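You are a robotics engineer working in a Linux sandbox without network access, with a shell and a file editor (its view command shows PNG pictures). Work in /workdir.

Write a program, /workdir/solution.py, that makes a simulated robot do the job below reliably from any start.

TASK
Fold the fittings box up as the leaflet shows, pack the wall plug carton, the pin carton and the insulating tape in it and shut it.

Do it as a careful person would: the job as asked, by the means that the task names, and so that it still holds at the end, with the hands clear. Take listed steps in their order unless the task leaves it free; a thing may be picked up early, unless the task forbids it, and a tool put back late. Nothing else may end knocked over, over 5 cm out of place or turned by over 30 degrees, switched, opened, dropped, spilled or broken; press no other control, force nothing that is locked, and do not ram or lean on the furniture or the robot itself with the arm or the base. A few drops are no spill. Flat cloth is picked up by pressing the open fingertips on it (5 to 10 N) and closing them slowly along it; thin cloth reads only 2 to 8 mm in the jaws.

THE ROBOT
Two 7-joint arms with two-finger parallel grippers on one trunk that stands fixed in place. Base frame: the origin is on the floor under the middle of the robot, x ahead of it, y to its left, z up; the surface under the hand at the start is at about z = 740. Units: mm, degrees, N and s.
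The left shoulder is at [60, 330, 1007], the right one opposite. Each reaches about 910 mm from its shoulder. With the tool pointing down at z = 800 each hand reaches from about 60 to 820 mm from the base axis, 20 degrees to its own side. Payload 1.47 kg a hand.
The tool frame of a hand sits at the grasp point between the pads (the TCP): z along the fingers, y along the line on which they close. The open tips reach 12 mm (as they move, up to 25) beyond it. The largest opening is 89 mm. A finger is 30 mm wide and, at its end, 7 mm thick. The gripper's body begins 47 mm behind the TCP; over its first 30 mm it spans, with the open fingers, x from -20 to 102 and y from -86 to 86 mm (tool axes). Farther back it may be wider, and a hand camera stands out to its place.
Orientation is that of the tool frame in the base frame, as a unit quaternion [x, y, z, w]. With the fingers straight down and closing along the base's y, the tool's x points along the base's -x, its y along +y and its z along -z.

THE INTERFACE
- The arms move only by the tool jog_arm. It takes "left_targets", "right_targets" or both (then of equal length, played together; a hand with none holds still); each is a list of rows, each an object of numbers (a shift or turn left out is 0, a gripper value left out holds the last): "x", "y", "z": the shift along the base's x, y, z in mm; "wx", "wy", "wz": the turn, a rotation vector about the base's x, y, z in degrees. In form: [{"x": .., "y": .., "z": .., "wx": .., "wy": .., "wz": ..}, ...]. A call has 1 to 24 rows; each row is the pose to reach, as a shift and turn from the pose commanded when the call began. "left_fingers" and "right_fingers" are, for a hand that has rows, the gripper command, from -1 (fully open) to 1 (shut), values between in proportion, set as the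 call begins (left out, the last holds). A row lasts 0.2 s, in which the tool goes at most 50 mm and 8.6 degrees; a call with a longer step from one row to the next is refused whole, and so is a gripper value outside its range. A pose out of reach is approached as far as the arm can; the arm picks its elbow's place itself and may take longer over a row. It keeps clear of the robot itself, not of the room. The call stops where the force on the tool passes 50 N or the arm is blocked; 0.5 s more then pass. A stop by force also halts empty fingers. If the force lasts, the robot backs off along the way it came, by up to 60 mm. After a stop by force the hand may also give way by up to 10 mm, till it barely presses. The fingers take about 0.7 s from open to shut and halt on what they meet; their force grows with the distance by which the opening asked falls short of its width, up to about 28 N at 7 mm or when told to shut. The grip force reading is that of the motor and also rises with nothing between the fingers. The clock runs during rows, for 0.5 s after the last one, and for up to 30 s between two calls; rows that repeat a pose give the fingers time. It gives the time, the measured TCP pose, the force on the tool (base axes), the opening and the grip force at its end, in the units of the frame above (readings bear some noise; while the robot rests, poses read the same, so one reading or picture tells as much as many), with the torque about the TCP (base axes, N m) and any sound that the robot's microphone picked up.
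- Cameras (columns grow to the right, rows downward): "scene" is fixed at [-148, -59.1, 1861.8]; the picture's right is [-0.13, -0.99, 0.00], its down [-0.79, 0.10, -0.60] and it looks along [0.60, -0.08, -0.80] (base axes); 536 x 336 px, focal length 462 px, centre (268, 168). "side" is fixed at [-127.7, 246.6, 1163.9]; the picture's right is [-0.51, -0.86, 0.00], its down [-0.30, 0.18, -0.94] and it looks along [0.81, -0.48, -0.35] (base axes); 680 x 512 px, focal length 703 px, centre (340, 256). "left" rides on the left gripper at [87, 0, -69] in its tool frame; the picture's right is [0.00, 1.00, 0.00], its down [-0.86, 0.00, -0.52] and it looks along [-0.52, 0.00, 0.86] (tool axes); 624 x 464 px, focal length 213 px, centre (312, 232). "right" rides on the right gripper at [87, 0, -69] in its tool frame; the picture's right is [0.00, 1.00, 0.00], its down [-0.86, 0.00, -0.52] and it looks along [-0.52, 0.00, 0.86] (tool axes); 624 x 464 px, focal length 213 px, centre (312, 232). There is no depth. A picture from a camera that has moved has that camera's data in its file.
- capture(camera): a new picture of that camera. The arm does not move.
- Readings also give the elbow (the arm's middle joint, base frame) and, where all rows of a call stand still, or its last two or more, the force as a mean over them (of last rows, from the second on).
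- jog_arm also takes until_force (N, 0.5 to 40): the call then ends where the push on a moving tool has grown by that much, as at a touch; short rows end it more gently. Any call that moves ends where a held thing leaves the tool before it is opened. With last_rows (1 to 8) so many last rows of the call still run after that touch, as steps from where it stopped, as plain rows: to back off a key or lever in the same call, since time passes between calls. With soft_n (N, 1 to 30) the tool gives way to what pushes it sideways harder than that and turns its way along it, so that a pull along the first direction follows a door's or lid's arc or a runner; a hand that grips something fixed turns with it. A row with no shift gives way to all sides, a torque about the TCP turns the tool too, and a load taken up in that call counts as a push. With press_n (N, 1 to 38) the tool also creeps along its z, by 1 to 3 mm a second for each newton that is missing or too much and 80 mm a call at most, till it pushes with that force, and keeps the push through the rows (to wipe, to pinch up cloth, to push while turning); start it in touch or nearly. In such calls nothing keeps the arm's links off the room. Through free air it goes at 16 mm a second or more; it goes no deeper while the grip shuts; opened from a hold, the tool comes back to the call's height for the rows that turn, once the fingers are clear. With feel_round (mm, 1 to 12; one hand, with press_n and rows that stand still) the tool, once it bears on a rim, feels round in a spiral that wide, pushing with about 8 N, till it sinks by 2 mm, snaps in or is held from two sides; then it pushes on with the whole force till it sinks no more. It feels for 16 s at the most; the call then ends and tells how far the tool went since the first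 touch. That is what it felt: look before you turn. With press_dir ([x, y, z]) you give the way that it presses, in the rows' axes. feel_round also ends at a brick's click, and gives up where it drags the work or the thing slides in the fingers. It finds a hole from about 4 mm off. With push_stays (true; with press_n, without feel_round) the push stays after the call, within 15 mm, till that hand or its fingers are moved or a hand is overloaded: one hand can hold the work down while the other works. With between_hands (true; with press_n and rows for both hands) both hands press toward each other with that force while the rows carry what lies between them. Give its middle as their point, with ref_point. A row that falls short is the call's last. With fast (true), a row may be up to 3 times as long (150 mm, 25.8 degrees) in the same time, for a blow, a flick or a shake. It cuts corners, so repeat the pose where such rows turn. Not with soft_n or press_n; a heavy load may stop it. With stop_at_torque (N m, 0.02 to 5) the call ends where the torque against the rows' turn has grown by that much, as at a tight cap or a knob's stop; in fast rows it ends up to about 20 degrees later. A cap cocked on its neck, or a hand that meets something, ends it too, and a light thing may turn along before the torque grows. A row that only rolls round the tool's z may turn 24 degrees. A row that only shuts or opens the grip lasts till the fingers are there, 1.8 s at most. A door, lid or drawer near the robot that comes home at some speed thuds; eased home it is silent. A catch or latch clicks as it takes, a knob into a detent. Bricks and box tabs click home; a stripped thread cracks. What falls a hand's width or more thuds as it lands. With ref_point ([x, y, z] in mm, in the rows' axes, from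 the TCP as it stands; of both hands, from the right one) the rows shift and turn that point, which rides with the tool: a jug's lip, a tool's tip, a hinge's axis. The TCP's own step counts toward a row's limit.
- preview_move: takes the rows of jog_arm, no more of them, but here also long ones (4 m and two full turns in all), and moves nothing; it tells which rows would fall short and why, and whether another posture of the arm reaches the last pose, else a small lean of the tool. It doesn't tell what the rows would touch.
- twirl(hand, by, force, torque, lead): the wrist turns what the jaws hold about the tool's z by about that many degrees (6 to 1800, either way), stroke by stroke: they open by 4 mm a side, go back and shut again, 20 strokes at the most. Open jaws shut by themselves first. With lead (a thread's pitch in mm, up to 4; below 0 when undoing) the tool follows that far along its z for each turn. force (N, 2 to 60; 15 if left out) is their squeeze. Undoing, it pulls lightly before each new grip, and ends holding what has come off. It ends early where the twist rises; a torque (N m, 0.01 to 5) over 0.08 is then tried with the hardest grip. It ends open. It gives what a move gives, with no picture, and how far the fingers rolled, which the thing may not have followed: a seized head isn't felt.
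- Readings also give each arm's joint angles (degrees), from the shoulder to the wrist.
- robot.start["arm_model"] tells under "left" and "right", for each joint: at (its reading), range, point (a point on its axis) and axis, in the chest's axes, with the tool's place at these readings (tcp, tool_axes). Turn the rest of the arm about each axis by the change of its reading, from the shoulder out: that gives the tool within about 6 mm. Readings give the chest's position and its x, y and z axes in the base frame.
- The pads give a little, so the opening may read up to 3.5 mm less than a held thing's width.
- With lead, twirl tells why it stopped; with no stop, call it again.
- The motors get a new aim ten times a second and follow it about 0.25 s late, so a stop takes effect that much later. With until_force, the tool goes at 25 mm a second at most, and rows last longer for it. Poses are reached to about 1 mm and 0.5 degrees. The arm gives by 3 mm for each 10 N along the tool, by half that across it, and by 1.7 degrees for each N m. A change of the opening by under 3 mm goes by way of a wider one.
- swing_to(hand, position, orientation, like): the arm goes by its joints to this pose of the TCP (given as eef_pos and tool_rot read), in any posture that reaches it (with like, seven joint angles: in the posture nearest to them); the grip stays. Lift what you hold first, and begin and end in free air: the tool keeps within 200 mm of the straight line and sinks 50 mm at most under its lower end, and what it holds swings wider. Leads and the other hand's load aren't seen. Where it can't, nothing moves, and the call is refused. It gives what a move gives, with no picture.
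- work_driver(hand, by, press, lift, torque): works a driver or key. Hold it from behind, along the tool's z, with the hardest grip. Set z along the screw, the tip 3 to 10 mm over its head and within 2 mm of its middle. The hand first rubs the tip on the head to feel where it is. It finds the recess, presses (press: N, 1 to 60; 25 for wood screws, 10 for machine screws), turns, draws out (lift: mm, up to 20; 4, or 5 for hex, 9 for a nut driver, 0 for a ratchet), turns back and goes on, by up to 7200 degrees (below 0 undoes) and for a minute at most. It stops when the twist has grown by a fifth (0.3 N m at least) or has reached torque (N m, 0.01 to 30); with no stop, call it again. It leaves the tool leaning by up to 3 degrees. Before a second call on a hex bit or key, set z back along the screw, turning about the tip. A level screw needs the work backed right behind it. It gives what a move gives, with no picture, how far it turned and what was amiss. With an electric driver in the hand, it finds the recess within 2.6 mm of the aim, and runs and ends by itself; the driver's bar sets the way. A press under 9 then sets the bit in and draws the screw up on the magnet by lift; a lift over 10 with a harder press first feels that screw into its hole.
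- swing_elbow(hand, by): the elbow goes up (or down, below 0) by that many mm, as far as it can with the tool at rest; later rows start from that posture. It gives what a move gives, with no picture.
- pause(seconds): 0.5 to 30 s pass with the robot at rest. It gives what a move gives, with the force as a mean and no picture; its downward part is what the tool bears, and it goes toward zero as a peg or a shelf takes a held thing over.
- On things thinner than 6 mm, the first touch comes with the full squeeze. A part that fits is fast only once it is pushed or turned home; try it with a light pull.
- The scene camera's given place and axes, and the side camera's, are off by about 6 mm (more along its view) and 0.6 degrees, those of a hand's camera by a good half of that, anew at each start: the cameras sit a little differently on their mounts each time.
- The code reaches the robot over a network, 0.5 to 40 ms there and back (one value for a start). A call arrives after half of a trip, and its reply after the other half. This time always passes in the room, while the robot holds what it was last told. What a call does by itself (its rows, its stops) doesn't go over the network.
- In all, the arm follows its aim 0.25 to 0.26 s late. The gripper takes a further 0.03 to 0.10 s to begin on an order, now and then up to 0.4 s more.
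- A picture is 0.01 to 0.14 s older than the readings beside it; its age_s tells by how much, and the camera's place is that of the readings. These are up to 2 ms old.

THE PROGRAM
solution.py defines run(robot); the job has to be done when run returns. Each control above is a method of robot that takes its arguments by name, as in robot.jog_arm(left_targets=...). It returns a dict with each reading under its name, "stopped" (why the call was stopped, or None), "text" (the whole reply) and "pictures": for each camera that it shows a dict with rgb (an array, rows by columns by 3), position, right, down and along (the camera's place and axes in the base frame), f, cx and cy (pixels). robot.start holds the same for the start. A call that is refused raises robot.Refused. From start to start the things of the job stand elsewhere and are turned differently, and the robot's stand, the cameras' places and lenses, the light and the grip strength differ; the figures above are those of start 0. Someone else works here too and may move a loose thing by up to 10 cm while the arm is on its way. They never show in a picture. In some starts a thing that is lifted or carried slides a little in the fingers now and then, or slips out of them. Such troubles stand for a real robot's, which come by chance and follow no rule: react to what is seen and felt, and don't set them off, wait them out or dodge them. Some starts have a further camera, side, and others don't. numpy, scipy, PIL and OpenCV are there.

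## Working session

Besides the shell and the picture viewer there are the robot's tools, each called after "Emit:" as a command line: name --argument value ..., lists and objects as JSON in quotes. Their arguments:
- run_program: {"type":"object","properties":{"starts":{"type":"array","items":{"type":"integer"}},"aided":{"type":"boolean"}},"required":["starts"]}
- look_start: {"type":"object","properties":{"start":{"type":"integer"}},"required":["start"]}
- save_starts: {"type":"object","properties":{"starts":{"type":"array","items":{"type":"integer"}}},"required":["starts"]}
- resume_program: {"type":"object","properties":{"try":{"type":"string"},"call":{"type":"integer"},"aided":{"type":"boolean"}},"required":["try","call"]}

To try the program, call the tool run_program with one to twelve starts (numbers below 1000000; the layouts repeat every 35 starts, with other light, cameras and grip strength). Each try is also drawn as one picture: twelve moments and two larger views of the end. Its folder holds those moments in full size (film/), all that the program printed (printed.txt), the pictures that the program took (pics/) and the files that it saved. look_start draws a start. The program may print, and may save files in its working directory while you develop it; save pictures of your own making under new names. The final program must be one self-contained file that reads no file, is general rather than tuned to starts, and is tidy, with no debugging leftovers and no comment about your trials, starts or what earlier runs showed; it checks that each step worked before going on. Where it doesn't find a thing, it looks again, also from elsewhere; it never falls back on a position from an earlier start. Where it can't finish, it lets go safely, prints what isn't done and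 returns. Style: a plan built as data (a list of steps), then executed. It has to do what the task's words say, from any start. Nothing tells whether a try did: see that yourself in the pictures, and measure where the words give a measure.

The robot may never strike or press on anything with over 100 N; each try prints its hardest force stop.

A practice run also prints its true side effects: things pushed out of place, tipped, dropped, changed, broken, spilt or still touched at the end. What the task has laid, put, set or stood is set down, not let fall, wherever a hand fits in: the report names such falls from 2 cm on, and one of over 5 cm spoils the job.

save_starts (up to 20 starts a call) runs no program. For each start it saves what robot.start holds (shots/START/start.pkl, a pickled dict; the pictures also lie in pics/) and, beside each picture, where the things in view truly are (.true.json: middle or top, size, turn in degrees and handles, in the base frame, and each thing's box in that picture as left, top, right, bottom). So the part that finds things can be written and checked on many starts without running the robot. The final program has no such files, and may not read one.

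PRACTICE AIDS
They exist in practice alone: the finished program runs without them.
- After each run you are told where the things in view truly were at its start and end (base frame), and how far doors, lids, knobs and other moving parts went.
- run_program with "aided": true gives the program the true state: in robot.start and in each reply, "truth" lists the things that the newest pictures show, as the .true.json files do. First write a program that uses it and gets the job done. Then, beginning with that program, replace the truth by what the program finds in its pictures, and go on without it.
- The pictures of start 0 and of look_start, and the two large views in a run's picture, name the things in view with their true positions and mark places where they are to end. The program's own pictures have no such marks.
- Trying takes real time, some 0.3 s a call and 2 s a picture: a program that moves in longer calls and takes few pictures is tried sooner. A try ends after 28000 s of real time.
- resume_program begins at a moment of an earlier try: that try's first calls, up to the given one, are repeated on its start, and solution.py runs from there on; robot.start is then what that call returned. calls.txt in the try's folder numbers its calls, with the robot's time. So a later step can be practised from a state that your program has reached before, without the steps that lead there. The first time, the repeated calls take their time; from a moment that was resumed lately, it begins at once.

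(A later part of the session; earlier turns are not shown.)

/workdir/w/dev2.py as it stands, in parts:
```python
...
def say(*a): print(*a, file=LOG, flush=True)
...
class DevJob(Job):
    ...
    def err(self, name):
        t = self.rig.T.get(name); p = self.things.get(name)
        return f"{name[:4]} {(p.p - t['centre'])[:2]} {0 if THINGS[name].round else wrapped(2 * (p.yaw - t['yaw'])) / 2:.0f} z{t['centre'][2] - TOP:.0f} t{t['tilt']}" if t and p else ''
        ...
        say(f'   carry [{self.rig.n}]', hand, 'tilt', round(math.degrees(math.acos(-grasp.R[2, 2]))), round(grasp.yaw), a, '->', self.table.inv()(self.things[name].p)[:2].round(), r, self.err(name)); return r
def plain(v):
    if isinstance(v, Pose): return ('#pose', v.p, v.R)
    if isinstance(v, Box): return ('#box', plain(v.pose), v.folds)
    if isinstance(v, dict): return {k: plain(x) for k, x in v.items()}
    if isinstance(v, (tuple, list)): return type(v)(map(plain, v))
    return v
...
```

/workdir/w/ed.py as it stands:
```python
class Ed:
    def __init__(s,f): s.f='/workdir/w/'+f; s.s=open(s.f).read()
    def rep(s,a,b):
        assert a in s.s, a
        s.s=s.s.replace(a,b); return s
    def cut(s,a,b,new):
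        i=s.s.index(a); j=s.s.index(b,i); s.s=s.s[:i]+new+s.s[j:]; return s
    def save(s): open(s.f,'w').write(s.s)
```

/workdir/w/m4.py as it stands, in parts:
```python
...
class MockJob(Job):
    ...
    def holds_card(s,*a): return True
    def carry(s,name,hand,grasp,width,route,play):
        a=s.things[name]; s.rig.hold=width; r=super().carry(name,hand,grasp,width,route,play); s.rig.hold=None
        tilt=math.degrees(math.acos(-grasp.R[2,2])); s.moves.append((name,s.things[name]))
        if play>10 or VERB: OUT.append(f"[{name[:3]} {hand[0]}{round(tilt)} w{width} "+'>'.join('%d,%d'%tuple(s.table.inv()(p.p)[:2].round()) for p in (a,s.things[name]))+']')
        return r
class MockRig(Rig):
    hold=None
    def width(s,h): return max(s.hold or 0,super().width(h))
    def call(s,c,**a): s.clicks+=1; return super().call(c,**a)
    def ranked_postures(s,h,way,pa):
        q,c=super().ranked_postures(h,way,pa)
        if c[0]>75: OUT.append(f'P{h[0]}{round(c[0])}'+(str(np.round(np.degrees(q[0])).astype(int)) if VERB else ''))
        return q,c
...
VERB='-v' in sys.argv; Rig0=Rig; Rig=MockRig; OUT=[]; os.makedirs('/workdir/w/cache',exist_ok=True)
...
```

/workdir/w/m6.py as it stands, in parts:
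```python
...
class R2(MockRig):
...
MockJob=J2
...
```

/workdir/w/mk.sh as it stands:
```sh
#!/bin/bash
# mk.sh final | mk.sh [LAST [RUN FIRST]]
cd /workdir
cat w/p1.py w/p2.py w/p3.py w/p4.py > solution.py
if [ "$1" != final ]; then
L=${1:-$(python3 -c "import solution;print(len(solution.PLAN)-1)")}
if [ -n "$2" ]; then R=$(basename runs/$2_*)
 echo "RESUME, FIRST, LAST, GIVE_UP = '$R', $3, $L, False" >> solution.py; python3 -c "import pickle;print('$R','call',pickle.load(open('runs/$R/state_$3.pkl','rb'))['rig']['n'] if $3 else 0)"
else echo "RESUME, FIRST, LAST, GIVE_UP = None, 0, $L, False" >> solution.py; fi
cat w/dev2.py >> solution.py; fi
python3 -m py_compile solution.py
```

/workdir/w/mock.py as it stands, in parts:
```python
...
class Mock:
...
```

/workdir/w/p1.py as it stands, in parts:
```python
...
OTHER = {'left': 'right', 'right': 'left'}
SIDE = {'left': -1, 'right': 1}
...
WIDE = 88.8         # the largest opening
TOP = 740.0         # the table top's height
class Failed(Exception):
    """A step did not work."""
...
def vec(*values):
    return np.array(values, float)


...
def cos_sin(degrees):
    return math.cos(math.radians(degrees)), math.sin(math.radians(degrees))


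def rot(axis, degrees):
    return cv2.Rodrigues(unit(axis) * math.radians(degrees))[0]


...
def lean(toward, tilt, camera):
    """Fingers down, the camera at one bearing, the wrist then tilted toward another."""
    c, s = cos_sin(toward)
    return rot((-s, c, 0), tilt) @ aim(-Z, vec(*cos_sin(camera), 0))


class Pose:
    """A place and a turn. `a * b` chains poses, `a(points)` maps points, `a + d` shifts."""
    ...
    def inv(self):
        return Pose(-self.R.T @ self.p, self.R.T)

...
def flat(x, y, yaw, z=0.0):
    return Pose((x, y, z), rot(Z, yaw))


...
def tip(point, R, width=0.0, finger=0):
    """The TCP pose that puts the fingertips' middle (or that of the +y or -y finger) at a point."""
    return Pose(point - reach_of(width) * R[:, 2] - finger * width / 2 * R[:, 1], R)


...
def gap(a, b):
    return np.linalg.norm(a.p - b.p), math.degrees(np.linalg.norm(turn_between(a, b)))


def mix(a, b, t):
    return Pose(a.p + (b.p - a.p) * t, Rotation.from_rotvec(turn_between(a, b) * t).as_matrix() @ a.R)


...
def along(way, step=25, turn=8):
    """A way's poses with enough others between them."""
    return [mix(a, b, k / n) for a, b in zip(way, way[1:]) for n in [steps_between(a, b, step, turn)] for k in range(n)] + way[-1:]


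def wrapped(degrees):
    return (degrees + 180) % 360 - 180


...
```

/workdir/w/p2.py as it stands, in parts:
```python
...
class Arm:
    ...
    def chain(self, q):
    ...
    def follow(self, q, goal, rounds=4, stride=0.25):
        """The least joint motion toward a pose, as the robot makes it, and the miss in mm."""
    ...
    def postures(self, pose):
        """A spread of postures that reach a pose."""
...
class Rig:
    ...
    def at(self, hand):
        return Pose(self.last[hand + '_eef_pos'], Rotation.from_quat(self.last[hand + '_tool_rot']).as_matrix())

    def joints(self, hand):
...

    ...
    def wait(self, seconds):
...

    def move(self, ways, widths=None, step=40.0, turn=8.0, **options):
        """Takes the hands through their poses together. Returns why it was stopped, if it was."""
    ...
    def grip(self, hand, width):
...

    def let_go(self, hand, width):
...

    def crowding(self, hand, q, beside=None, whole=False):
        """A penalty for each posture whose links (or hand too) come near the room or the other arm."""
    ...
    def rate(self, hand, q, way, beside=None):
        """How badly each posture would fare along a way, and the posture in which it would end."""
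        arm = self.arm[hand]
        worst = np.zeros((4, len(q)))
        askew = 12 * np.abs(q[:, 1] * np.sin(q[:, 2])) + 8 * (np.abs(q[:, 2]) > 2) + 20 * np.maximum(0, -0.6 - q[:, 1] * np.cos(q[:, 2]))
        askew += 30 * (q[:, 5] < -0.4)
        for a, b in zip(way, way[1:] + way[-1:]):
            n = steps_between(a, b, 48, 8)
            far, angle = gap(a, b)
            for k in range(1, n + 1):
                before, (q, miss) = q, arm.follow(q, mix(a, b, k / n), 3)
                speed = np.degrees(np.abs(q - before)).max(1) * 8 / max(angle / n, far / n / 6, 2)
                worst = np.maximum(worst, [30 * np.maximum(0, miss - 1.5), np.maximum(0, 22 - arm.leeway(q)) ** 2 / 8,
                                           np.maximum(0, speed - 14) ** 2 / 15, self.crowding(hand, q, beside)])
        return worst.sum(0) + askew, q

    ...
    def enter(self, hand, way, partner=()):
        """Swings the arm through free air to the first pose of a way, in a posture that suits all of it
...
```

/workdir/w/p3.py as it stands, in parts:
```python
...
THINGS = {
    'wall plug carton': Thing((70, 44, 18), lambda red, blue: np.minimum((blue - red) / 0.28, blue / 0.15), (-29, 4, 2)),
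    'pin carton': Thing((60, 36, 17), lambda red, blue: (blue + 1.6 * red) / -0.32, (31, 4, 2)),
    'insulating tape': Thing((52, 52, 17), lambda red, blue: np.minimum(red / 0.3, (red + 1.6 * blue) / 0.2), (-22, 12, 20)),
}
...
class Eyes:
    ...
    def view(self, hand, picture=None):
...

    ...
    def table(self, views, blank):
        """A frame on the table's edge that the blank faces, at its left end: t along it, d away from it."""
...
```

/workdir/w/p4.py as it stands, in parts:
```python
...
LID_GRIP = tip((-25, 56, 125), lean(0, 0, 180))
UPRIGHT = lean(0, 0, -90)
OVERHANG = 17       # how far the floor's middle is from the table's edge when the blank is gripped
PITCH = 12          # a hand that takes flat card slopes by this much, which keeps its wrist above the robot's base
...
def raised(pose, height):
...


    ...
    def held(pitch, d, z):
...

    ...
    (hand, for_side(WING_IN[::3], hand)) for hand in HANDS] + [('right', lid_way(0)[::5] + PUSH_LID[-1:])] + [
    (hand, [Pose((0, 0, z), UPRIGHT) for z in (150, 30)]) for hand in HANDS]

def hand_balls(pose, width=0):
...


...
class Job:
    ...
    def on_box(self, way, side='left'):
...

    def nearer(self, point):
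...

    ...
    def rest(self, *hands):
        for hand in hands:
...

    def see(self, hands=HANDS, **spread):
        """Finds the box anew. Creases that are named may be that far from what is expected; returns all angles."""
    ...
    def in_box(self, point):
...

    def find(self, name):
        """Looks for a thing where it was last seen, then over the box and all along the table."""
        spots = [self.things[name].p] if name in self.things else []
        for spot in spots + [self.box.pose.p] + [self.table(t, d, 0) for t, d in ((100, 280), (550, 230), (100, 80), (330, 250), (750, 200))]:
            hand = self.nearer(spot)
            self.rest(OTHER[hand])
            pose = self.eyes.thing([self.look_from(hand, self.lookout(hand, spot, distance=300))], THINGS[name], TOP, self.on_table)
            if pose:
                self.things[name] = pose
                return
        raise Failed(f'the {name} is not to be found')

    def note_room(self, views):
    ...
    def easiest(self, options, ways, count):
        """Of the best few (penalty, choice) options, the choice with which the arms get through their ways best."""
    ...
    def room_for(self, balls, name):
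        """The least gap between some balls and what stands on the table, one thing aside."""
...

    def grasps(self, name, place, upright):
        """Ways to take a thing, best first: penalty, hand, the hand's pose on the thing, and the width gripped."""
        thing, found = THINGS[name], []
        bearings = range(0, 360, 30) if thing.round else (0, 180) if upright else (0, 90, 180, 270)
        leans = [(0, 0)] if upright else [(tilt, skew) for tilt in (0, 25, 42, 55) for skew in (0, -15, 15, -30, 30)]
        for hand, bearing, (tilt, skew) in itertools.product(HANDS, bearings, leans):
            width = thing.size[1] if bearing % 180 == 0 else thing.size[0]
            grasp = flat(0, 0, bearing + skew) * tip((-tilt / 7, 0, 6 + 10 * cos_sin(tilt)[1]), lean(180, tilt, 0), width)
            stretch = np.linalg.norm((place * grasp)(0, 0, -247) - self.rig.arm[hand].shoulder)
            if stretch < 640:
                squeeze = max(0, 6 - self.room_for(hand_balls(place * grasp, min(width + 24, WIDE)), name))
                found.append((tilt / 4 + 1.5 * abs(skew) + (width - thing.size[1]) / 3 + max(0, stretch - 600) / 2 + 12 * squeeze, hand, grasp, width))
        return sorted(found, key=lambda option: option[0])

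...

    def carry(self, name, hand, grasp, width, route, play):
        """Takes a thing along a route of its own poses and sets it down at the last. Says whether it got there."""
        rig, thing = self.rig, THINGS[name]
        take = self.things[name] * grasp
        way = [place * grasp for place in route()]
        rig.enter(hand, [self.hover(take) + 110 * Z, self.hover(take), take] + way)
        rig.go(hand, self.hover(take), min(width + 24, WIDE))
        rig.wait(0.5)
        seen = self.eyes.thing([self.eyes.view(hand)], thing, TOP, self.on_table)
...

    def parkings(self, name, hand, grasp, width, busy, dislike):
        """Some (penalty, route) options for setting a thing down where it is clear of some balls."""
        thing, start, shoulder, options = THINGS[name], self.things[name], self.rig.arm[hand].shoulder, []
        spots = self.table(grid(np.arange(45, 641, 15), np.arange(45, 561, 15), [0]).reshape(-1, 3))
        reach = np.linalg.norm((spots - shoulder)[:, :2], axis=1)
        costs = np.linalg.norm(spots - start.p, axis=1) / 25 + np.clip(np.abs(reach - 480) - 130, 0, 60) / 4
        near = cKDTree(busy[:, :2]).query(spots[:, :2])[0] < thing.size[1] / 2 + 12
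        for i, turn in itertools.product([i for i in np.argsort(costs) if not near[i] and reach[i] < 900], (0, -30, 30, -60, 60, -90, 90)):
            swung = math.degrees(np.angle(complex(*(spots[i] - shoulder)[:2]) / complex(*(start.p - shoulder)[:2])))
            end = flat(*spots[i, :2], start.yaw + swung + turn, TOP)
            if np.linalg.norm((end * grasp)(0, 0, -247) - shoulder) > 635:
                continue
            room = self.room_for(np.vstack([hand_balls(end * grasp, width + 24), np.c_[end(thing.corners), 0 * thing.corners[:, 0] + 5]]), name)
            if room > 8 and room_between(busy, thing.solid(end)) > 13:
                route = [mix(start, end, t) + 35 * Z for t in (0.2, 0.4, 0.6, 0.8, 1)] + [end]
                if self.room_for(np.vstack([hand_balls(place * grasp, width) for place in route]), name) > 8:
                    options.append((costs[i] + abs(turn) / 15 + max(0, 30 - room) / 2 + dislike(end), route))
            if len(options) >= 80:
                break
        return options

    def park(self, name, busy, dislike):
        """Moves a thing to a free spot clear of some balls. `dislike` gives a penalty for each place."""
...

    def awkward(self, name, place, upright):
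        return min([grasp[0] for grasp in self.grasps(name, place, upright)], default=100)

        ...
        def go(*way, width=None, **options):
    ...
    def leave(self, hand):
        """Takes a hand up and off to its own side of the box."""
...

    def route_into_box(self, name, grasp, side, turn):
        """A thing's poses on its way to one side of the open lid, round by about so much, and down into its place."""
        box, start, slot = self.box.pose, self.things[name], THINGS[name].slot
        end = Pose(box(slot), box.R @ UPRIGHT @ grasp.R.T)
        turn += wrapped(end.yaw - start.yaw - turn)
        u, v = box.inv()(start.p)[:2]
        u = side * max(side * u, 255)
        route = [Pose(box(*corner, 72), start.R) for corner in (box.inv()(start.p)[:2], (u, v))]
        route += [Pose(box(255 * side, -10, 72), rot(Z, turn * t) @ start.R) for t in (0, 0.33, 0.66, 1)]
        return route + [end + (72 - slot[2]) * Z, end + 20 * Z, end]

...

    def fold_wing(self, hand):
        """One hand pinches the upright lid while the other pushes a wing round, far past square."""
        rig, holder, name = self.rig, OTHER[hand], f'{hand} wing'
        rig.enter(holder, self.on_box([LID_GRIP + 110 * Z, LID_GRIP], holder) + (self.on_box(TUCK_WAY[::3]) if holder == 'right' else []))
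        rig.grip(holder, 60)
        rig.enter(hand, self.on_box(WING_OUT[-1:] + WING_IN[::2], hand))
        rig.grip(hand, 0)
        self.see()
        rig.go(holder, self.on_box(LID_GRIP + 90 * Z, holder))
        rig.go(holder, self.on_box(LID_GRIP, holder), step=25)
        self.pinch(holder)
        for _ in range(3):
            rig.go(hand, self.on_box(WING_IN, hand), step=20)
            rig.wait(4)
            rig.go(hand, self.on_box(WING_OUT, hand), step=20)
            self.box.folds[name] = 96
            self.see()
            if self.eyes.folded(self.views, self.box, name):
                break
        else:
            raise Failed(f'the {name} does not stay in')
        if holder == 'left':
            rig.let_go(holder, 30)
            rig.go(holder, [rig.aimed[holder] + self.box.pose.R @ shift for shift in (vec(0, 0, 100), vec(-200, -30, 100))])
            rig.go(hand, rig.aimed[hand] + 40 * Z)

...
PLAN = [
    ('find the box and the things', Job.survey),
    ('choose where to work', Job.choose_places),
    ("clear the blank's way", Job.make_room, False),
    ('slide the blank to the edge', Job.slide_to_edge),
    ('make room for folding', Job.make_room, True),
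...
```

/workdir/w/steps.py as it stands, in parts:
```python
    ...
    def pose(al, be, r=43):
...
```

```bash
cd /workdir; sed -i 's|R=$(basename runs/$2_\*)|R=$(basename $(ls -d runs/$2* \| head -1))|' w/mk.sh; w/mk.sh 22 046_start5 17; cd w; export OMP_NUM_THREADS=1;  LIM=60 python3 m6.py 17 487,-65,-74 487,-50,-74 300 | cut -c1-220;  LIM=60 python3 m6.py 27 472,-95,-74 472,-95,-74 320 | cut -c1-220
```

```text
046_start5 call 269
<4> [wal l0 w44 53,106>60,375] [ins l0 w52 107,273>165,315]  [  18   22   -1   84    0   73 -103] [ -8 -27  -5 132  -2  75 -11]
     l 109 {'miss': 0, 'lim': 4, 'spd': 0, 'crowd': 33, 'askew': 7, 'sw+partner': 66} [ -61  -35  107  134   -7   20 -103]
     r 151 {'miss': 0, 'lim': 0, 'spd': 0, 'crowd': 0, 'askew': 13, 'sw+partner': 138} [ 136  -35 -141   98   25   77  147]
     r 200 {'miss': 0, 'lim': 24, 'spd': 0, 'crowd': 42, 'askew': 4, 'sw+partner': 130} [ 14  37 -36  99  58  96 122]
<11> rJ7=5 [-119  -28  157  117   17   38 -138] [ 72  22 -51 122  24  46 170]
<14> rJ7=2 [ -21  -17   46  135   14   57 -149] [ 67  10 -63 117  11  58 163]
     r 66 {'miss': 0, 'lim': 0, 'spd': 0, 'crowd': 31, 'askew': 8, 'sw+partner': 27} [-35  42  68  79 -38  84 -81]
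<16> [pin r42 w60 560,210>465,60]  [-18 -27   3 132   2  75 -15] [ -69   50   95  115  -51   78 -153]
<4> [wal l0 w44 119,269>210,300]  [ 19  27   9  77  -4  76 -46] [ -8 -27  -5 132  -2  75 -12]
     l 88 {'miss': 0, 'lim': 0, 'spd': 0, 'crowd': 25, 'askew': 8, 'sw+partner': 55} [ -58  -40  108  130    3   24 -108]
     r 69 {'miss': 0, 'lim': 25, 'spd': 0, 'crowd': 39, 'askew': 4, 'sw+partner': 1} [ 10  35 -34 100  54  96 120]
<11> rJ7=2 [-110  -31  150  115   23   40 -138] [ 67  15 -47 129  17  42 172]
<12> rJ7=3 [-100    2  140  128   -2   53 -123] [ 63  22 -42 129  25  37 166]
<14> rJ7=0 [   7  -12   24  135    6   56 -137] [ 60   3 -60 122   3  57 163]
<16> [pin r55 w36 582,308>450,120]  [ -8 -27  -5 132  -2  75 -11] [ 86  21 -91 121  24  61 147]
```

```bash
cd /workdir/w; export OMP_NUM_THREADS=1; cat > m7.py <<'E'
# breakdown of the posture choice at one step: m7.py N W STEP
exec(open('/workdir/w/m6.py').read().split("Rig=R2; LIM")[0])
class R3(MockRig):
    def ranked_postures(s,hand,way,pa):
        if i==STEP:
            arm,now=s.arm[hand],s.joints(hand); q=np.vstack([arm.postures(way[0]),arm.follow(now,way[0],20)[0]]); floor=min(s.at(hand).p[2],way[0].p[2])-25; S=np.zeros((3,len(q)))
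            for t in np.linspace(.1,.9,9):
                b=now+(q-now)*t; p=arm.chain(b)[0]; S=np.maximum(S,[s.crowding(hand,b,whole=True),np.maximum(0,floor-p[:,2]),np.maximum(0,np.linalg.norm(p-mix(s.at(hand),way[0],t).p,axis=1)-130)])
            r=rate(s,hand,q,way); print(hand,'now',np.degrees(now[0]).round(),'other',np.degrees(s.joints(OTHER[hand])[0]).round())
            for k in np.argsort(r.sum(0)+S.sum(0))[:4]: print('  ',np.degrees(q[k]).round(),r[:,k].round(),S[:,k].round())
        return Rig0.ranked_postures(s,hand,way,pa)
Rig=R3; STEP=int(sys.argv[3]); n=int(sys.argv[1]); M=Mock(n); j=MockJob(M); j.n=n; j.M=M; j.moves=[]; LINE=[]
for i,(title,f,*a) in enumerate(PLAN[:STEP+1]):
    j.step=f.__name__
    if i==1: j.folding=j.closing=flat(*map(float,sys.argv[2].split(',')),TOP); j.edge=j.table*flat(320,0,0); continue
    getattr(j,f.__name__)(*a)
E
python3 m7.py 17 487,-65,-74 10; python3 m7.py 3 535,25,-91 10;  python3 m7.py 3 535,25,-91 21
```

```text
right now [128. -47. -88. 109. 144. -70. -57.] other [-119.  -28.  157.  117.   18.   38. -138.]
   [ 136.  -35. -141.   98.   25.   77.  147.] [ 0.  0.  0.  0. 13.] [  0.   0. 129.]
   [ 158.  -80. -117.   27.  168.  -99.  -11.] [ 0. 55. 46.  0. 53.] [0. 0. 0.]
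   [ 122.  -44. -122.   99.   11.   73.  157.] [ 0.  3.  0.  0. 16.] [  0.   0. 141.]
   [ 122.  -45. -121.   99.   10.   73.  157.] [ 0.  4.  0.  0. 16.] [  0.   0. 141.]
right now [  68.   26.  -61.  104. -139.  -66.  -97.] other [ 150.  -51. -117.  111.  -57.   57. -119.]
   [   1.   44.  -16.   86. -118.  -78.  -41.] [ 0.  0.  3. 72. 33.] [0. 0. 0.]
   [  12.   48.  -32.   87. -108.  -85.  -45.] [ 0.  8.  3. 67. 35.] [0. 0. 0.]
   [  -7.   44.   -4.   85. -125.  -73.  -37.] [ 0.  0.  3. 81. 31.] [0. 0. 0.]
   [ -14.   44.    7.   84. -132.  -70.  -33.] [ 0.  0.  3. 92. 31.] [0. 2. 0.]
right now [-42.  54.  94. 149.  30. -54.  40.] other [  6.  60.   4.  71.  57.  83. 137.]
   [-112.  -50.  114.   63.   45.   91.  104.] [ 0.  0.  1.  0. 10.] [  0.   0. 116.]
   [  6.  43.  50.  64. -31.  86. 140.] [ 0. 72.  1.  0.  7.] [19.  0. 35.]
   [-113.  -49.  117.   63.   42.   90.  105.] [ 0.  0.  1.  0. 17.] [  0.   0. 116.]
   [-115.  -46.  124.   64.   36.   87.  108.] [ 0.  0.  1.  0. 16.] [  0.   0. 119.]
```

Emit:
resume_program --try "046_start5" --call 269 --aided true

```text
start 5: the program ran to its end; ended at 467 s after 25 calls; force stops 0; side effects: none; picture: runs/047_start5/film.png
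truly, at the start (base frame, mm): fittings box middle [584.0, -100.0, 741.0], turned -83.0 degrees; wall plug carton middle [512.0, 147.0, 749.0], turned 21.0 degrees; fittings box inside top [588.0, -99.0, 742.0], turned -83.0 degrees; pin carton middle [801.0, -147.0, 750.0], turned 23.0 degrees; insulating tape middle [440.0, 55.0, 748.0], turned 42.0 degrees; fittings box left inner wall middle [565.0, 62.0, 741.0], turned to -0.0 degrees (shut 90.0, open 0.0); fittings box left front ear middle [500.0, -10.0, 741.0], turned to -0.0 degrees (shut 90.0, open 0.0); fittings box left wall top middle [568.0, 35.0, 741.0], turned to -0.0 degrees (shut 90.0, open 0.0); fittings box left outer wall middle [571.0, 6.0, 741.0], turned to -0.0 degrees (shut 90.0, open 0.0); fittings box right front ear middle [523.0, -207.0, 741.0], turned to 0.0 degrees (shut 90.0, open 0.0); fittings box front wall middle [510.0, -108.0, 741.0], turned to 0.0 degrees (shut 90.0, open 0.0); fittings box left back ear middle [644.0, 7.0, 741.0], turned to 0.0 degrees (shut 90.0, open 0.0); fittings box right outer wall middle [596.0, -206.0, 741.0], turned to 0.0 degrees (shut 90.0, open 0.0); fittings box right wall top middle [599.0, -234.0, 741.0], turned to -0.0 degrees (shut 90.0, open 0.0); fittings box right inner wall middle [602.0, -262.0, 741.0], turned to -0.0 degrees (shut 90.0, open 0.0); fittings box left lid wing middle [721.0, 8.0, 741.0], turned to 0.0 degrees (shut 90.0, open 0.0)
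truly, at the end (base frame, mm): fittings box middle [477.0, -123.0, 741.0], turned -90.0 degrees; wall plug carton middle [478.0, -91.0, 751.0], turned 0.0 degrees; fittings box inside top [481.0, -123.0, 742.0], turned -90.0 degrees; pin carton middle [477.0, -152.0, 750.0], turned 1.0 degrees; insulating tape middle [480.0, -58.0, 784.0], turned 1.0 degrees; fittings box tuck flap middle [537.0, -123.0, 910.0], turned to 0.4 degrees (shut 90.0, open 0.0); fittings box lid middle [532.0, -123.0, 840.0], turned to -1.5 degrees (shut 90.0, open 0.0); fittings box right lid wing middle [531.0, -214.0, 841.0], turned to 0.2 degrees (shut 90.0, open 0.0); fittings box left lid wing middle [533.0, -31.0, 841.0], turned to -0.7 degrees (shut 90.0, open 0.0); fittings box right wall top middle [477.0, -201.0, 793.0], turned to 94.8 degrees (shut 90.0, open 0.0); fittings box left wall top middle [477.0, -44.0, 793.0], turned to 94.1 degrees (shut 90.0, open 0.0); fittings box front wall middle [427.0, -122.0, 767.0], turned to 87.0 degrees (shut 90.0, open 0.0); fittings box back wall middle [527.0, -123.0, 767.0], turned to 87.1 degrees (shut 90.0, open 0.0); fittings box right inner wall middle [477.0, -199.0, 767.0], turned to 84.4 degrees (shut 90.0, open 0.0); fittings box right outer wall middle [477.0, -204.0, 767.0], turned to 89.5 degrees (shut 90.0, open 0.0); fittings box left inner wall middle [477.0, -47.0, 767.0], turned to 85.1 degrees (shut 90.0, open 0.0)
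truly, parts that move: fittings box left inner wall turns from 90 (shut) to 0 (open) degrees: -0 at the start, -0 to 105.4 on the way, 85.1 at the end; fittings box left front ear turns from 90 (shut) to 0 (open) degrees: -0 at the start, -0 to 163.2 on the way, 89.4 at the end; fittings box left wall top turns from 90 (shut) to 0 (open) degrees: -0 at the start, -0 to 102.7 on the way, 94.1 at the end; fittings box left outer wall turns from 90 (shut) to 0 (open) degrees: -0 at the start, -0.1 to 90.6 on the way, 89.5 at the end; fittings box right front ear turns from 90 (shut) to 0 (open) degrees: 0 at the start, 0 to 161.1 on the way, 89.4 at the end; fittings box front wall turns from 90 (shut) to 0 (open) degrees: 0 at the start, -0.7 to 89.5 on the way, 87 at the end; fittings box left back ear turns from 90 (shut) to 0 (open) degrees: 0 at the start, 0 to 163.1 on the way, 89.4 at the end; fittings box right outer wall turns from 90 (shut) to 0 (open) degrees: 0 at the start, -1.5 to 90.7 on the way, 89.5 at the end
FAILED 18 fold the right wing in [294]: the left arm finds no way to its work
```

```bash
cd /workdir/runs; cut -c1-200 047_start5/log.txt; cat 047_start5/full.txt | cut -c1-230
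```

```text
== 17 pack the insulating tape [269] t=426 real=0 BW=87 FW=87 | [1 0 1] 1 tilt 0
   carry [283] left tilt 0 180 [195. 315.] -> [208. 113.] True insu [-1.6  4.8] 0 z44 t75
   see [286] found 0.89 moved [44.7 -7.9] -16.1 fw 86 bw 88 lid -2 : BW=87 FW=87 | [0 0 1] 1 tilt 0
   find insulating tape
   found insu [-6.7  2.7] 0 z44 t75
== 18 fold the right wing in [294] t=467 real=30 BW=87 FW=87 | [0 0 1] 1 tilt 0
   posture left [ 66.  41. -41.  61.  26.  86. 119.] cost 587
FAILED the left arm finds no way to its work [-13 -27  -1 132   0  75 -13] [  9  -6  17 111   2  73  -1] BW=87 FW=87 | [0 0 1] 1 tilt 0
270 swing_to 430 BW=87? FW=87 | [1 0 1] 1 tilt 0 l: [ 390.  410. 1030.] F[ 0. -0.  0.] w60.1 [ -8 -28  -4 132  -2  75 -12] r: [ 390. -410. 1030.] F[ 0. -0.  1.] w60.2 [ -8 -27  -5 132  -2  75 -11]
271 swing_to 435 BW=87 FW=87? | [1 0 1] 1 tilt 0 l: [613.  99. 987.] F[-0.  0. -0.] w60.1 [ 21  26   2  80  -1  75 -91] r: [ 390. -410. 1030.] F[-0.  1.  0.] w60.2 [ -8 -27  -4 132  -2  75 -11]
272 jog_arm 437 BW=87 FW=87? | [1 0 1] 1 tilt 0 l: [613.  97. 878.] F[ 1. -0. -0.] w75.9 [ 20  30   3  91  -2  59 -90] r: [ 390. -410. 1030.] F[-0. -0. -1.] w60.2 [ -8 -27  -4 132  -2  75 -11]
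273 pause 438 BW=87 FW=87? | [1 0 1] 1 tilt 0 l: [613.  97. 878.] F[ 0. -0. -0.] w75.9 [ 20  30   3  91  -2  59 -90] r: [ 390. -410. 1030.] F[ 0.  0. -0.] w60.2 [ -8 -27  -4 132  -2  75 -11]
275 jog_arm 439 BW=87 FW=87? | [1 0 1] 1 tilt 0 l: [614.  97. 803.] F[-0.  0. -0.] w75.9 [ 20  36   3  94  -2  50 -90] r: [ 390. -410. 1030.] F[ 0.  0. -0.] w60.2 [ -8 -27  -4 132  -2  75 -11]
276 jog_arm 441 BW=87 FW=87? | [1 0 1] 1 tilt 0 l: [614.  97. 768.] F[ 0.  0. -1.] w75.9 [ 21  40   2  95  -1  46 -91] r: [ 390. -410. 1030.] F[ 0. -1. -0.] w60.2 [ -8 -27  -4 132  -2  75 -11]
277 jog_arm 443 BW=87 FW=87? | [1 0 1] 1 tilt 0 l: [614.  97. 768.] F[ 0. -0.  0.] w50.6 [ 21  40   2  95  -1  46 -91] r: [ 390. -410. 1030.] F[ 0. -0. -0.] w60.2 [ -8 -27  -4 132  -2  75 -11]
278 jog_arm 448 BW=87 FW=87 | [1 0 1] 1 tilt 0 l: [395. 165. 840.] F[-0.  1.  0.] w50.6 [  21   -6    5  147    1   39 -133] r: [ 390. -410. 1030.] F[ 0.  0. -0.] w60.2 [ -8 -27  -4 132  -2  75 -11]
279 jog_arm 451 BW=87 FW=87 | [45 -8  1] -15 tilt 0 l: [480. -57. 819.] F[-3.  2. 17.] w50.6 [  35   29    9  103   -6   48 -118] r: [ 390. -410. 1030.] F[0. 0. 0.] w60.2 [ -8 -27  -4 132  -2  75 -11]
280 jog_arm 452 BW=87 FW=87 | [45 -8  1] -15 tilt 0 l: [480. -57. 819.] F[ 0. -0.  0.] w50.6 [  35   29    9  103   -6   47 -118] r: [ 390. -410. 1030.] F[ 1.  0. -0.] w60.2 [ -8 -27  -4 132  -2  75 -11]
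281 pause 452 BW=87 FW=87 | [45 -8  1] -15 tilt 0 l: [480. -57. 819.] F[-0. -0. -0.] w50.6 [  35   29    9  103   -6   47 -118] r: [ 390. -410. 1030.] F[ 0. -0.  0.] w60.2 [ -8 -27  -4 132  -2  75 -11]
282 jog_arm 453 BW=87 FW=87 | [45 -8  1] -15 tilt 0 l: [480. -57. 819.] F[ 0. -0.  0.] w58.6 [  35   29    9  103   -6   47 -118] r: [ 390. -410. 1030.] F[-0.  0. -0.] w60.2 [ -8 -27  -4 132  -2  75 -11]
283 jog_arm 454 BW=87 FW=87 | [45 -8  1] -15 tilt 0 l: [479. -53. 857.] F[ 0. -1. -1.] w58.6 [  34   25   10  102   -5   53 -119] r: [ 390. -410. 1030.] F[-0.  1. -1.] w60.2 [ -8 -27  -4 132  -2  75 -11]
284 jog_arm 456 BW=87 FW=87 | [45 -8  1] -15 tilt 0 l: [458. -82. 930.] F[ 1.  0. -0.] w60.1 [  36   22   12   95   -5   64 -115] r: [ 390. -410. 1030.] F[-0.  0.  1.] w60.2 [ -8 -27  -4 132  -2  75 -11]
285 pause 457 BW=87 FW=87 | [45 -8  1] -15 tilt 0 l: [459. -82. 930.] F[-0.  0. -0.] w60.1 [  36   22   12   95   -5   64 -115] r: [ 390. -410. 1030.] F[-0.  0. -0.] w60.2 [ -8 -27  -4 132  -2  75 -11]
287 jog_arm 459 BW=87 FW=87 | [0 0 1] 1 tilt 0 l: [460. 107. 929.] F[ 1.  1. -1.] w60.1 [  22    0    6  123    0   56 -136] r: [ 390. -410. 1030.] F[-1. -1.  0.] w60.2 [ -8 -27  -4 132  -2  75 -11]
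288 swing_to 462 BW=87 FW=87 | [0 0 1] 1 tilt 0 l: [ 390.  410. 1031.] F[-0.  0. -0.] w60.1 [-13 -27  -1 132   0  75 -13] r: [ 390. -410. 1030.] F[-0.  1. -0.] w60.2 [ -8 -27  -4 132  -2  75 -11]
289 swing_to 464 BW=87? FW=87 | [0 0 1] 1 tilt 0 l: [ 390.  410. 1030.] F[-0. -1. -1.] w60.1 [-13 -27  -1 132   0  75 -13] r: [ 456.  -69. 1059.] F[-1. -1.  0.] w60.2 [ 12  -6  20 109   2  71  -1]
290 jog_arm 466 BW=87? FW=87 | [0 0 1] 1 tilt 0 l: [ 390.  410. 1030.] F[-0.  0.  0.] w60.1 [-13 -27  -1 132   0  75 -13] r: [ 456.  -68. 1059.] F[-0.  0. -0.] w0.0 [ 12  -5  20 109   2  71  -2]
292 swing_to 467 BW=87 FW=87 | [0 0 1] 1 tilt 0 l: [ 390.  410. 1031.] F[-0.  0.  0.] w60.1 [-13 -27  -1 132   0  75 -13] r: [ 470. -127. 1040.] F[-1. -1.  1.] w0.0 [  9  -6  16 112   2  72  -2]
293 jog_arm 467 BW=87 FW=87 | [0 0 1] 1 tilt 0 l: [ 390.  410. 1031.] F[-0. -0.  0.] w60.1 [-13 -27  -1 132   0  75 -13] r: [ 470. -126. 1040.] F[ 0. -0.  0.] w0.0 [  9  -6  17 111   2  73  -1]
```

View /workdir/runs/047_start5/film.png

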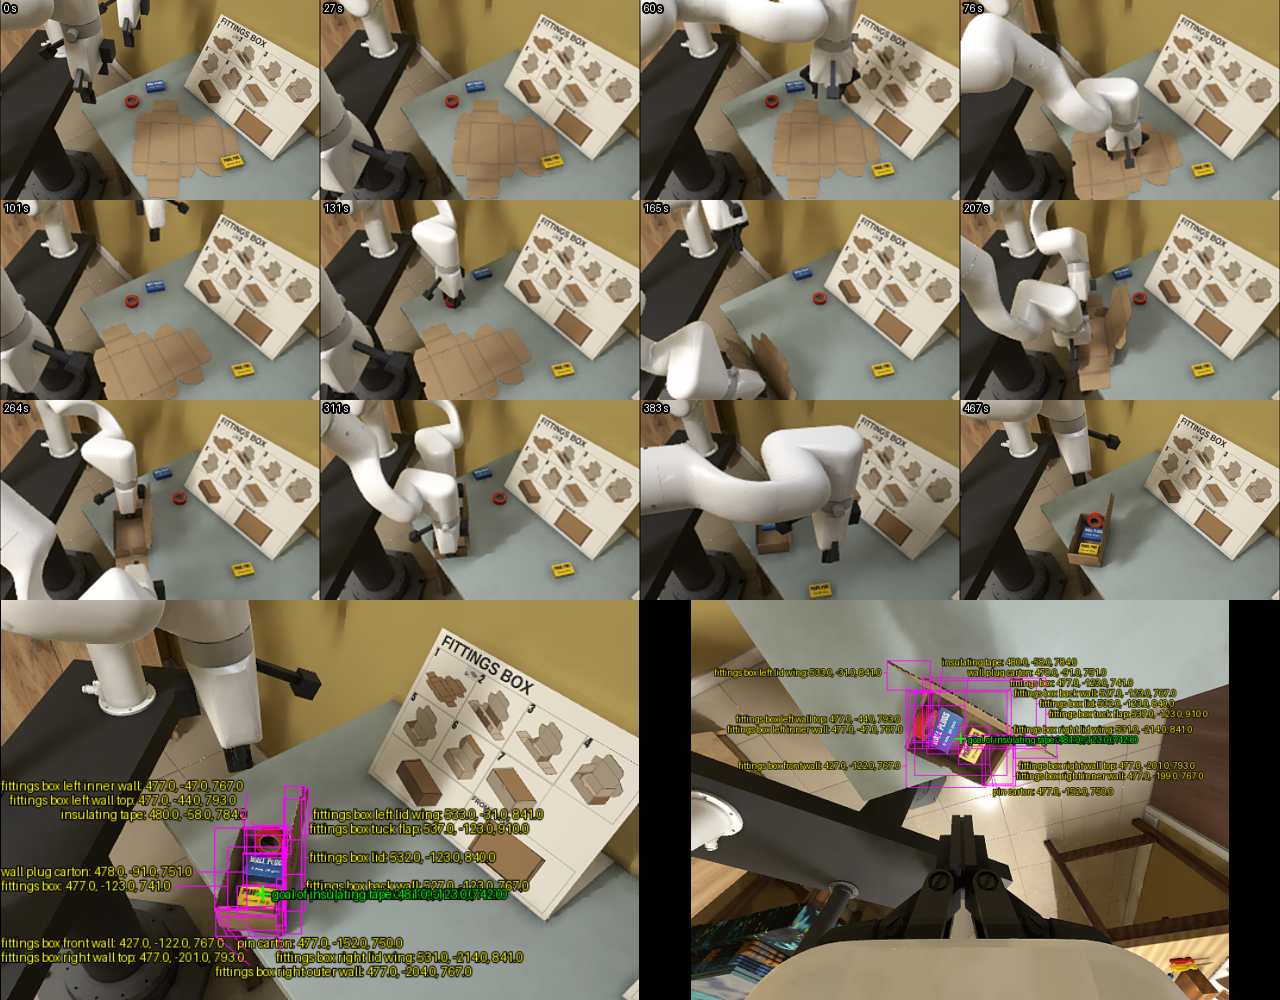

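```bash
cd /workdir/w; export OMP_NUM_THREADS=1
python3 - <<'E'
from ed import Ed
e=Ed('p4.py')
e.rep("UPRIGHT = lean(0, 0, -90)\n","PACKING_TILT = 10   # a packing hand leans away from the open lid by this much\nIN_TRAY = lean(-90, PACKING_TILT, -90)\n")
e.rep("Pose((0, 0, z), UPRIGHT)","Pose((0, 0, z), IN_TRAY)")
e.rep("leans = [(0, 0)] if upright else","leans = [(-PACKING_TILT, 0)] if upright else")
e.rep("tip((-tilt / 7, 0, 6 + 10 * cos_sin(tilt)[1])","tip((-tilt / 7, 0, 6 + 10 * abs(cos_sin(tilt)[1]))")
e.rep("found.append((tilt / 4 +","found.append((max(tilt, 0) / 4 +")
e.cut("    def carry(self, name","    def parkings(",'''    def has(self, name, hand, width):
        """Whether a hand holds a thing. If not, it draws back and the thing is looked for."""
        rig = self.rig
        if abs(rig.width(hand) - width) < 6:
            return True
        rig.let_go(hand, min(rig.width(hand) + 8, WIDE))
        rig.go(hand, raised(rig.aimed[hand], TOP + 240))
        self.find(name)
        return False

    def take(self, name, hand, grasp, width, route):
        """Grips a thing after a last look at it, in a posture that suits its route. Says whether that worked."""
        rig, thing, known = self.rig, THINGS[name], self.things[name]
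        hover = self.hover(known * grasp)
        self.rest(OTHER[hand])
        rig.enter(hand, [hover + 110 * Z, hover] + [place * grasp for place in [known] + route])
        rig.go(hand, hover, min(width + 24, WIDE))
        rig.wait(0.5)
        seen = self.eyes.thing([self.eyes.view(hand)], thing, TOP, self.on_table)
        if seen:
            turn = 0 if thing.round else wrapped(2 * (seen.yaw - known.yaw)) / 2
            self.things[name] = seen = flat(*seen.p[:2], known.yaw + turn, TOP)
            if gap(seen, known)[0] > 25 or abs(turn) > 25:
                rig.go(hand, hover + 110 * Z)
                return False
            rig.go(hand, seen * grasp + 35 * Z)
            if not rig.move({hand: seen * grasp}, step=8, until_force=8):
                rig.grip(hand, 0)
        return self.has(name, hand, width)

    def bring(self, name, hand, grasp, width, route):
        """Carries a thing through some poses of its own. Says whether it is still held."""
        way = [place * grasp for place in route]
        self.rig.go(hand, [raised(self.rig.aimed[hand], way[0].p[2])] + way, step=30)
        return self.has(name, hand, width)

    def set_down(self, name, hand, grasp, place, play):
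        """Lowers a thing till it touches, and lets go if that is at its place. Says whether it was."""
        rig, above, goal = self.rig, self.rig.aimed[hand], place * grasp
        rig.move({hand: goal + -8 * Z}, step=8, until_force=3)
        there = rig.at(hand).p[2] < goal.p[2] + 13
        if there:
            rig.let_go(hand, min(rig.width(hand) + play, WIDE))
            self.things[name] = place
        rig.go(hand, raised(above, goal.p[2] + 50), step=25)
        return there

''')
e.cut("        self.rest(OTHER[hand])\n        if self.carry(name, hand, grasp, width, lambda: route, 20):","    def awkward(",'''        if self.take(name, hand, grasp, width, route) and self.bring(name, hand, grasp, width, route[:-1]):
            if not self.set_down(name, hand, grasp, route[-1], 20):
                self.rig.go(hand, [place * grasp for place in route[-2::-1]] + [self.things[name] * grasp + 35 * Z], step=30)
                self.set_down(name, hand, grasp, self.things[name], 20)
                self.rig.go(hand, self.hover(self.things[name] * grasp) + 110 * Z)
                for other in list(self.things):
                    self.find(other)
            else:
                self.rig.go(hand, self.hover(route[-1] * grasp) + 110 * Z)

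''')
e.cut("    def route_into_box(","    def fold_wing(",'''    def route_to_tray(self, name, grasp, side, turn):
        """A thing's poses on its way to one side of the open lid, where it is turned by about so much."""
        box, start = self.box.pose, self.things[name]
        turn += wrapped(self.slot(name, grasp).yaw - start.yaw - turn)
        u, v = box.inv()(start.p)[:2]
        route = [Pose(box(*corner, 32), start.R) for corner in ((u, v), (side * max(side * u, 255), v))]
        route += [Pose(box(255 * side, -10, 32), rot(Z, turn * t) @ start.R) for t in (0, 0.33, 0.66, 1)]
        return route + [Pose(box(195 * side, -10, 45), route[-1].R)]

    def slot(self, name, grasp):
        return Pose(self.box.pose(THINGS[name].slot), self.box.pose.R @ IN_TRAY @ grasp.R.T)

    def route_into_tray(self, name, grasp, side):
        slot, (u, v, _) = self.slot(name, grasp), THINGS[name].slot
        return [Pose(self.box.pose(*point, 70), slot.R) for point in ((195 * side, -10), (u, -6), (u, v))] + [slot]

    def packings(self, name):
        """Some (penalty, choice) options for taking a thing from above and bringing it into the tray."""
        start = self.things[name]
        for (cost, hand, grasp, width), side in itertools.product(self.grasps(name, start, True), (-1, 1)):
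            least = wrapped(self.slot(name, grasp).yaw - start.yaw)
            for turn in (turn for turn in (least - 360, least, least + 360) if abs(turn) < 260):
                route = self.route_to_tray(name, grasp, side, turn)
                room = self.room_for(np.vstack([hand_balls(pose, width) for pose in along([place * grasp for place in route[:-1]], 40, 20)]), name)
                route += self.route_into_tray(name, grasp, side)
                yield cost + abs(turn) / 20 + 6 * max(0, 10 - room) + 10 * (side != SIDE[hand]), (hand, grasp, width, side, turn, route)

    def put_in(self, name, hand, grasp, width, side):
        """Looks where the tray stands and sets a held thing down in it. Says whether the thing is then seen there."""
        for _ in range(3):
            self.see([hand])
            route = self.route_into_tray(name, grasp, side)
            if not self.bring(name, hand, grasp, width, route[:-1]):
                return
            if self.set_down(name, hand, grasp, route[-1], 8):
                self.rig.go(hand, self.on_box(Pose((0, -15, 190), lean(0, 0, -90))), 60)
                self.see([hand])
                self.leave(hand)
                if not self.eyes.thing(self.views, THINGS[name], route[-1].p[2], self.in_box):
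                    self.find(name)
                return
            self.rig.go(hand, [place * grasp for place in route[1::-1]], step=30)
        raise Failed(f'the {name} does not go into the tray')

    def pack(self, name):
        """Sets a thing down in the tray, after fetching it nearer if it cannot be taken from above."""
        for attempt in range(8):
            start = self.things[name]
            if self.in_box(start.p):
                del self.things[name]
                return
            self.rest(OTHER[self.nearer(start.p)])
            cost, choice = self.easiest(self.packings(name), lambda choice: [
                (choice[0], [place * choice[1] for place in [start] + choice[-1]])], 12)
            if cost > 100 + 30 * attempt:
                self.park(name, vec(*start.p, 0)[None], lambda place: 3 * self.awkward(name, place, True))
                continue
            hand, grasp, width, side, turn, route = choice
            if self.take(name, hand, grasp, width, route) and self.bring(name, hand, grasp, width, self.route_to_tray(name, grasp, side, turn)):
                self.put_in(name, hand, grasp, width, side)
        raise Failed(f'the {name} could not be packed')

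''')
e.rep('''Looks where the tray stands and sets a held thing down in it. Says whether the thing is then seen there.''','''Looks where the tray stands, sets a held thing down in it and checks that it lies there.''')
e.rep('''            if pose:
                self.things[name] = pose
                return
        raise Failed(f'the {name} is not''','''            if pose:
                self.things[name] = pose
                self.rest(hand)
                return
        raise Failed(f'the {name} is not''')
e.save()
e=Ed('p3.py'); e.rep("(-29, 4, 2))","(-29, 3, 2))").rep("(31, 4, 2))","(31, 3, 2))").rep("(-22, 12, 20))","(-22, 10, 20))"); e.save()
e=Ed('p2.py'); e.rep("askew += 30 * (q[:, 5] < -0.4)","askew += 70 * (q[:, 5] < -0.4)"); e.save()
e=Ed('m4.py')
e.cut("    def carry(s,name","class MockRig",'''    def take(s,name,hand,grasp,width,route):
        s.a=s.things[name]; s.rig.hold=width; return super().take(name,hand,grasp,width,route)
    def set_down(s,name,hand,grasp,place,play):
        r=super().set_down(name,hand,grasp,place,play); width=s.rig.hold; s.rig.hold=None
        tilt=math.degrees(math.acos(-grasp.R[2,2])); s.moves.append((name,s.things[name]))
        if play>10 or VERB: OUT.append(f"[{name[:3]} {hand[0]}{round(tilt)} w{width} "+'>'.join('%d,%d'%tuple(s.table.inv()(p.p)[:2].round()) for p in (s.a,s.things[name]))+']')
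        return r
'''); e.save()
e=Ed('dev2.py')
e.cut("    def carry(self, name","def plain(",'''    def take(self, name, hand, grasp, width, route):
        a = self.table.inv()(self.things[name].p)[:2].round(); r = super().take(name, hand, grasp, width, route)
        say(f'   take [{self.rig.n}]', hand, 'tilt', round(math.degrees(math.acos(-grasp.R[2, 2]))), round(grasp.yaw), a, r, self.rig.width(hand), self.err(name)); return r
    def set_down(self, name, hand, grasp, place, play):
        r = super().set_down(name, hand, grasp, place, play)
        say(f'   set_down [{self.rig.n}]', self.table.inv()(place.p)[:2].round(), r, self.err(name)); return r
'''); e.save()
E
./mall.sh "-n" 27 3 0 17 31 2 | cut -c1-400; cd ..; w/mk.sh 22 046_start5 17
```

```text
#27 W 472,-95,-74 C 457,-80,-74 e320 [43, 16, 25] <4> [wal l0 w44 119,269>210,300]  <9> Pl88  <11> Pr77 rJ7=4 <12> rJ7=4 <14> rJ7=0 <15> rJ7=4 <16> [pin r55 w36 582,308>510,90]  sim 392 cpu 24
#3 W 535,25,-91 C 535,25,-91 e360 [66, 12, 139] <3> lreach=0 <4> [ins l0 w52 167,145>105,150]  <5> Pr124 lbase=-33 rbase=-4 <6> rbase=-9 <7> rbase=1 lbase=-33 <9> Pl78  <10> Pr139  <11> Pr110  <13> lJ7=5 <15> [wal l25 w70 109,294>225,150]  <16> [pin r25 w36 631,238>630,180]  <21> Pr132  sim 401 cpu 33
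#17 W 487,-65,-74 C 487,-50,-74 e300 [74, 15, 22] <4> [wal l0 w44 53,106>210,300] [ins l0 w52 107,273>75,345]  <9> Pl109  <10> Pr151  <11> Pr199 rJ7=5 <14> rJ7=2 <16> [pin r42 w60 560,210>465,75]  sim 409 cpu 21
#0 W 457,-110,-74 C 442,-125,-74 e440 [62, 29, 25] <2> [pin r55 w60 606,245>285,270]  <4> [wal l0 w44 96,297>45,375] [ins l0 w52 149,203>45,45]  <9> Pl83  <11> rJ7=1 <12> rJ7=2 <14> rJ7=0 sim 413 cpu 33
#31 W 488,-49,-74 C 488,-34,-74 e300 [69, 12, 25] <4> [ins l0 w52 67,260>180,300]  <9> Pl101  <10> Pr149  <11> Pr196  <14> rJ7=3 <16> [pin r42 w60 629,128>495,45]  sim 396 cpu 19
#2 W 535,25,-91 C 535,25,-91 e280 [62, 12, 136] <4> [ins l25 w52 69,195>45,210]  <5> Pr125 lbase=-33 rbase=-4 <6> rbase=-9 <7> rbase=1 lbase=-33 <9> Pl78  <10> Pr117  <13> lJ7=5 <15> [wal l42 w70 133,312>120,135] FAILED the left arm fell short by 6 mm and 4 degrees ldq=-55 lMISS=-17 sim 220 cpu 21
046_start5 call 269
```

Emit:
resume_program --try "046_start5" --call 269 --aided true

```text
start 5: the program ran to its end; ended at 579 s after 80 calls; force stops 0; side effects: none; picture: runs/048_start5/film.png
truly, at the start (base frame, mm): fittings box middle [584.0, -100.0, 741.0], turned -83.0 degrees; wall plug carton middle [512.0, 147.0, 749.0], turned 21.0 degrees; fittings box inside top [588.0, -99.0, 742.0], turned -83.0 degrees; pin carton middle [801.0, -147.0, 750.0], turned 23.0 degrees; insulating tape middle [440.0, 55.0, 748.0], turned 42.0 degrees; fittings box left inner wall middle [565.0, 62.0, 741.0], turned to -0.0 degrees (shut 90.0, open 0.0); fittings box left front ear middle [500.0, -10.0, 741.0], turned to -0.0 degrees (shut 90.0, open 0.0); fittings box left wall top middle [568.0, 35.0, 741.0], turned to -0.0 degrees (shut 90.0, open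 0.0); fittings box left outer wall middle [571.0, 6.0, 741.0], turned to -0.0 degrees (shut 90.0, open 0.0); fittings box right front ear middle [523.0, -207.0, 741.0], turned to 0.0 degrees (shut 90.0, open 0.0); fittings box front wall middle [510.0, -108.0, 741.0], turned to 0.0 degrees (shut 90.0, open 0.0); fittings box left back ear middle [644.0, 7.0, 741.0], turned to 0.0 degrees (shut 90.0, open 0.0); fittings box right outer wall middle [596.0, -206.0, 741.0], turned to 0.0 degrees (shut 90.0, open 0.0); fittings box right wall top middle [599.0, -234.0, 741.0], turned to -0.0 degrees (shut 90.0, open 0.0); fittings box right inner wall middle [602.0, -262.0, 741.0], turned to -0.0 degrees (shut 90.0, open 0.0); fittings box left lid wing middle [721.0, 8.0, 741.0], turned to 0.0 degrees (shut 90.0, open 0.0)
truly, at the end (base frame, mm): fittings box middle [488.0, -71.0, 741.0], turned -75.0 degrees; wall plug carton middle [474.0, -44.0, 751.0], turned 16.0 degrees; fittings box inside top [492.0, -70.0, 742.0], turned -75.0 degrees; pin carton middle [488.0, -104.0, 750.0], turned 15.0 degrees; insulating tape middle [483.0, -50.0, 768.0], turned 65.0 degrees; fittings box right wall top middle [509.0, -147.0, 793.0], turned to 94.6 degrees (shut 90.0, open 0.0); fittings box right front ear middle [480.0, -155.0, 767.0], turned to 89.4 degrees (shut 90.0, open 0.0); fittings box right outer wall middle [509.0, -150.0, 767.0], turned to 89.5 degrees (shut 90.0, open 0.0); fittings box right lid wing middle [506.0, -140.0, 772.0], turned to 95.7 degrees (shut 90.0, open 0.0); fittings box right inner wall middle [508.0, -145.0, 767.0], turned to 84.6 degrees (shut 90.0, open 0.0); fittings box right back ear middle [535.0, -140.0, 765.0], turned to 89.4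 degrees (shut 90.0, open 0.0); fittings box front wall middle [440.0, -85.0, 767.0], turned to 86.5 degrees (shut 90.0, open 0.0); fittings box tuck flap middle [443.0, -84.0, 766.0], turned to 88.5 degrees (shut 90.0, open 0.0); fittings box lid middle [488.0, -71.0, 791.0], turned to 91.0 degrees (shut 90.0, open 0.0)
truly, parts that move: fittings box left inner wall turns from 90 (shut) to 0 (open) degrees: -0 at the start, -0 to 85.2 on the way, 85.2 at the end; fittings box left front ear turns from 90 (shut) to 0 (open) degrees: -0 at the start, -0 to 89.4 on the way, 89.4 at the end; fittings box left wall top turns from 90 (shut) to 0 (open) degrees: -0 at the start, -0 to 94.1 on the way, 94 at the end; fittings box left outer wall turns from 90 (shut) to 0 (open) degrees: -0 at the start, -0 to 89.5 on the way, 89.5 at the end; fittings box right front ear turns from 90 (shut) to 0 (open) degrees: 0 at the start, 0 to 89.4 on the way, 89.4 at the end; fittings box front wall turns from 90 (shut) to 0 (open) degrees: 0 at the start, 0 to 87 on the way, 86.5 at the end; fittings box left back ear turns from 90 (shut) to 0 (open) degrees: 0 at the start, 0 to 89.4 on the way, 89.4 at the end; fittings box right outer wall turns from 90 (shut) to 0 (open) degrees: 0 at the start, 0 to 89.5 on the way, 89.5 at the end
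END BW=92? FW=86 LLG=94? L=91 RLG=96 TF=88 | [0 0 1] 0 tilt 0
```

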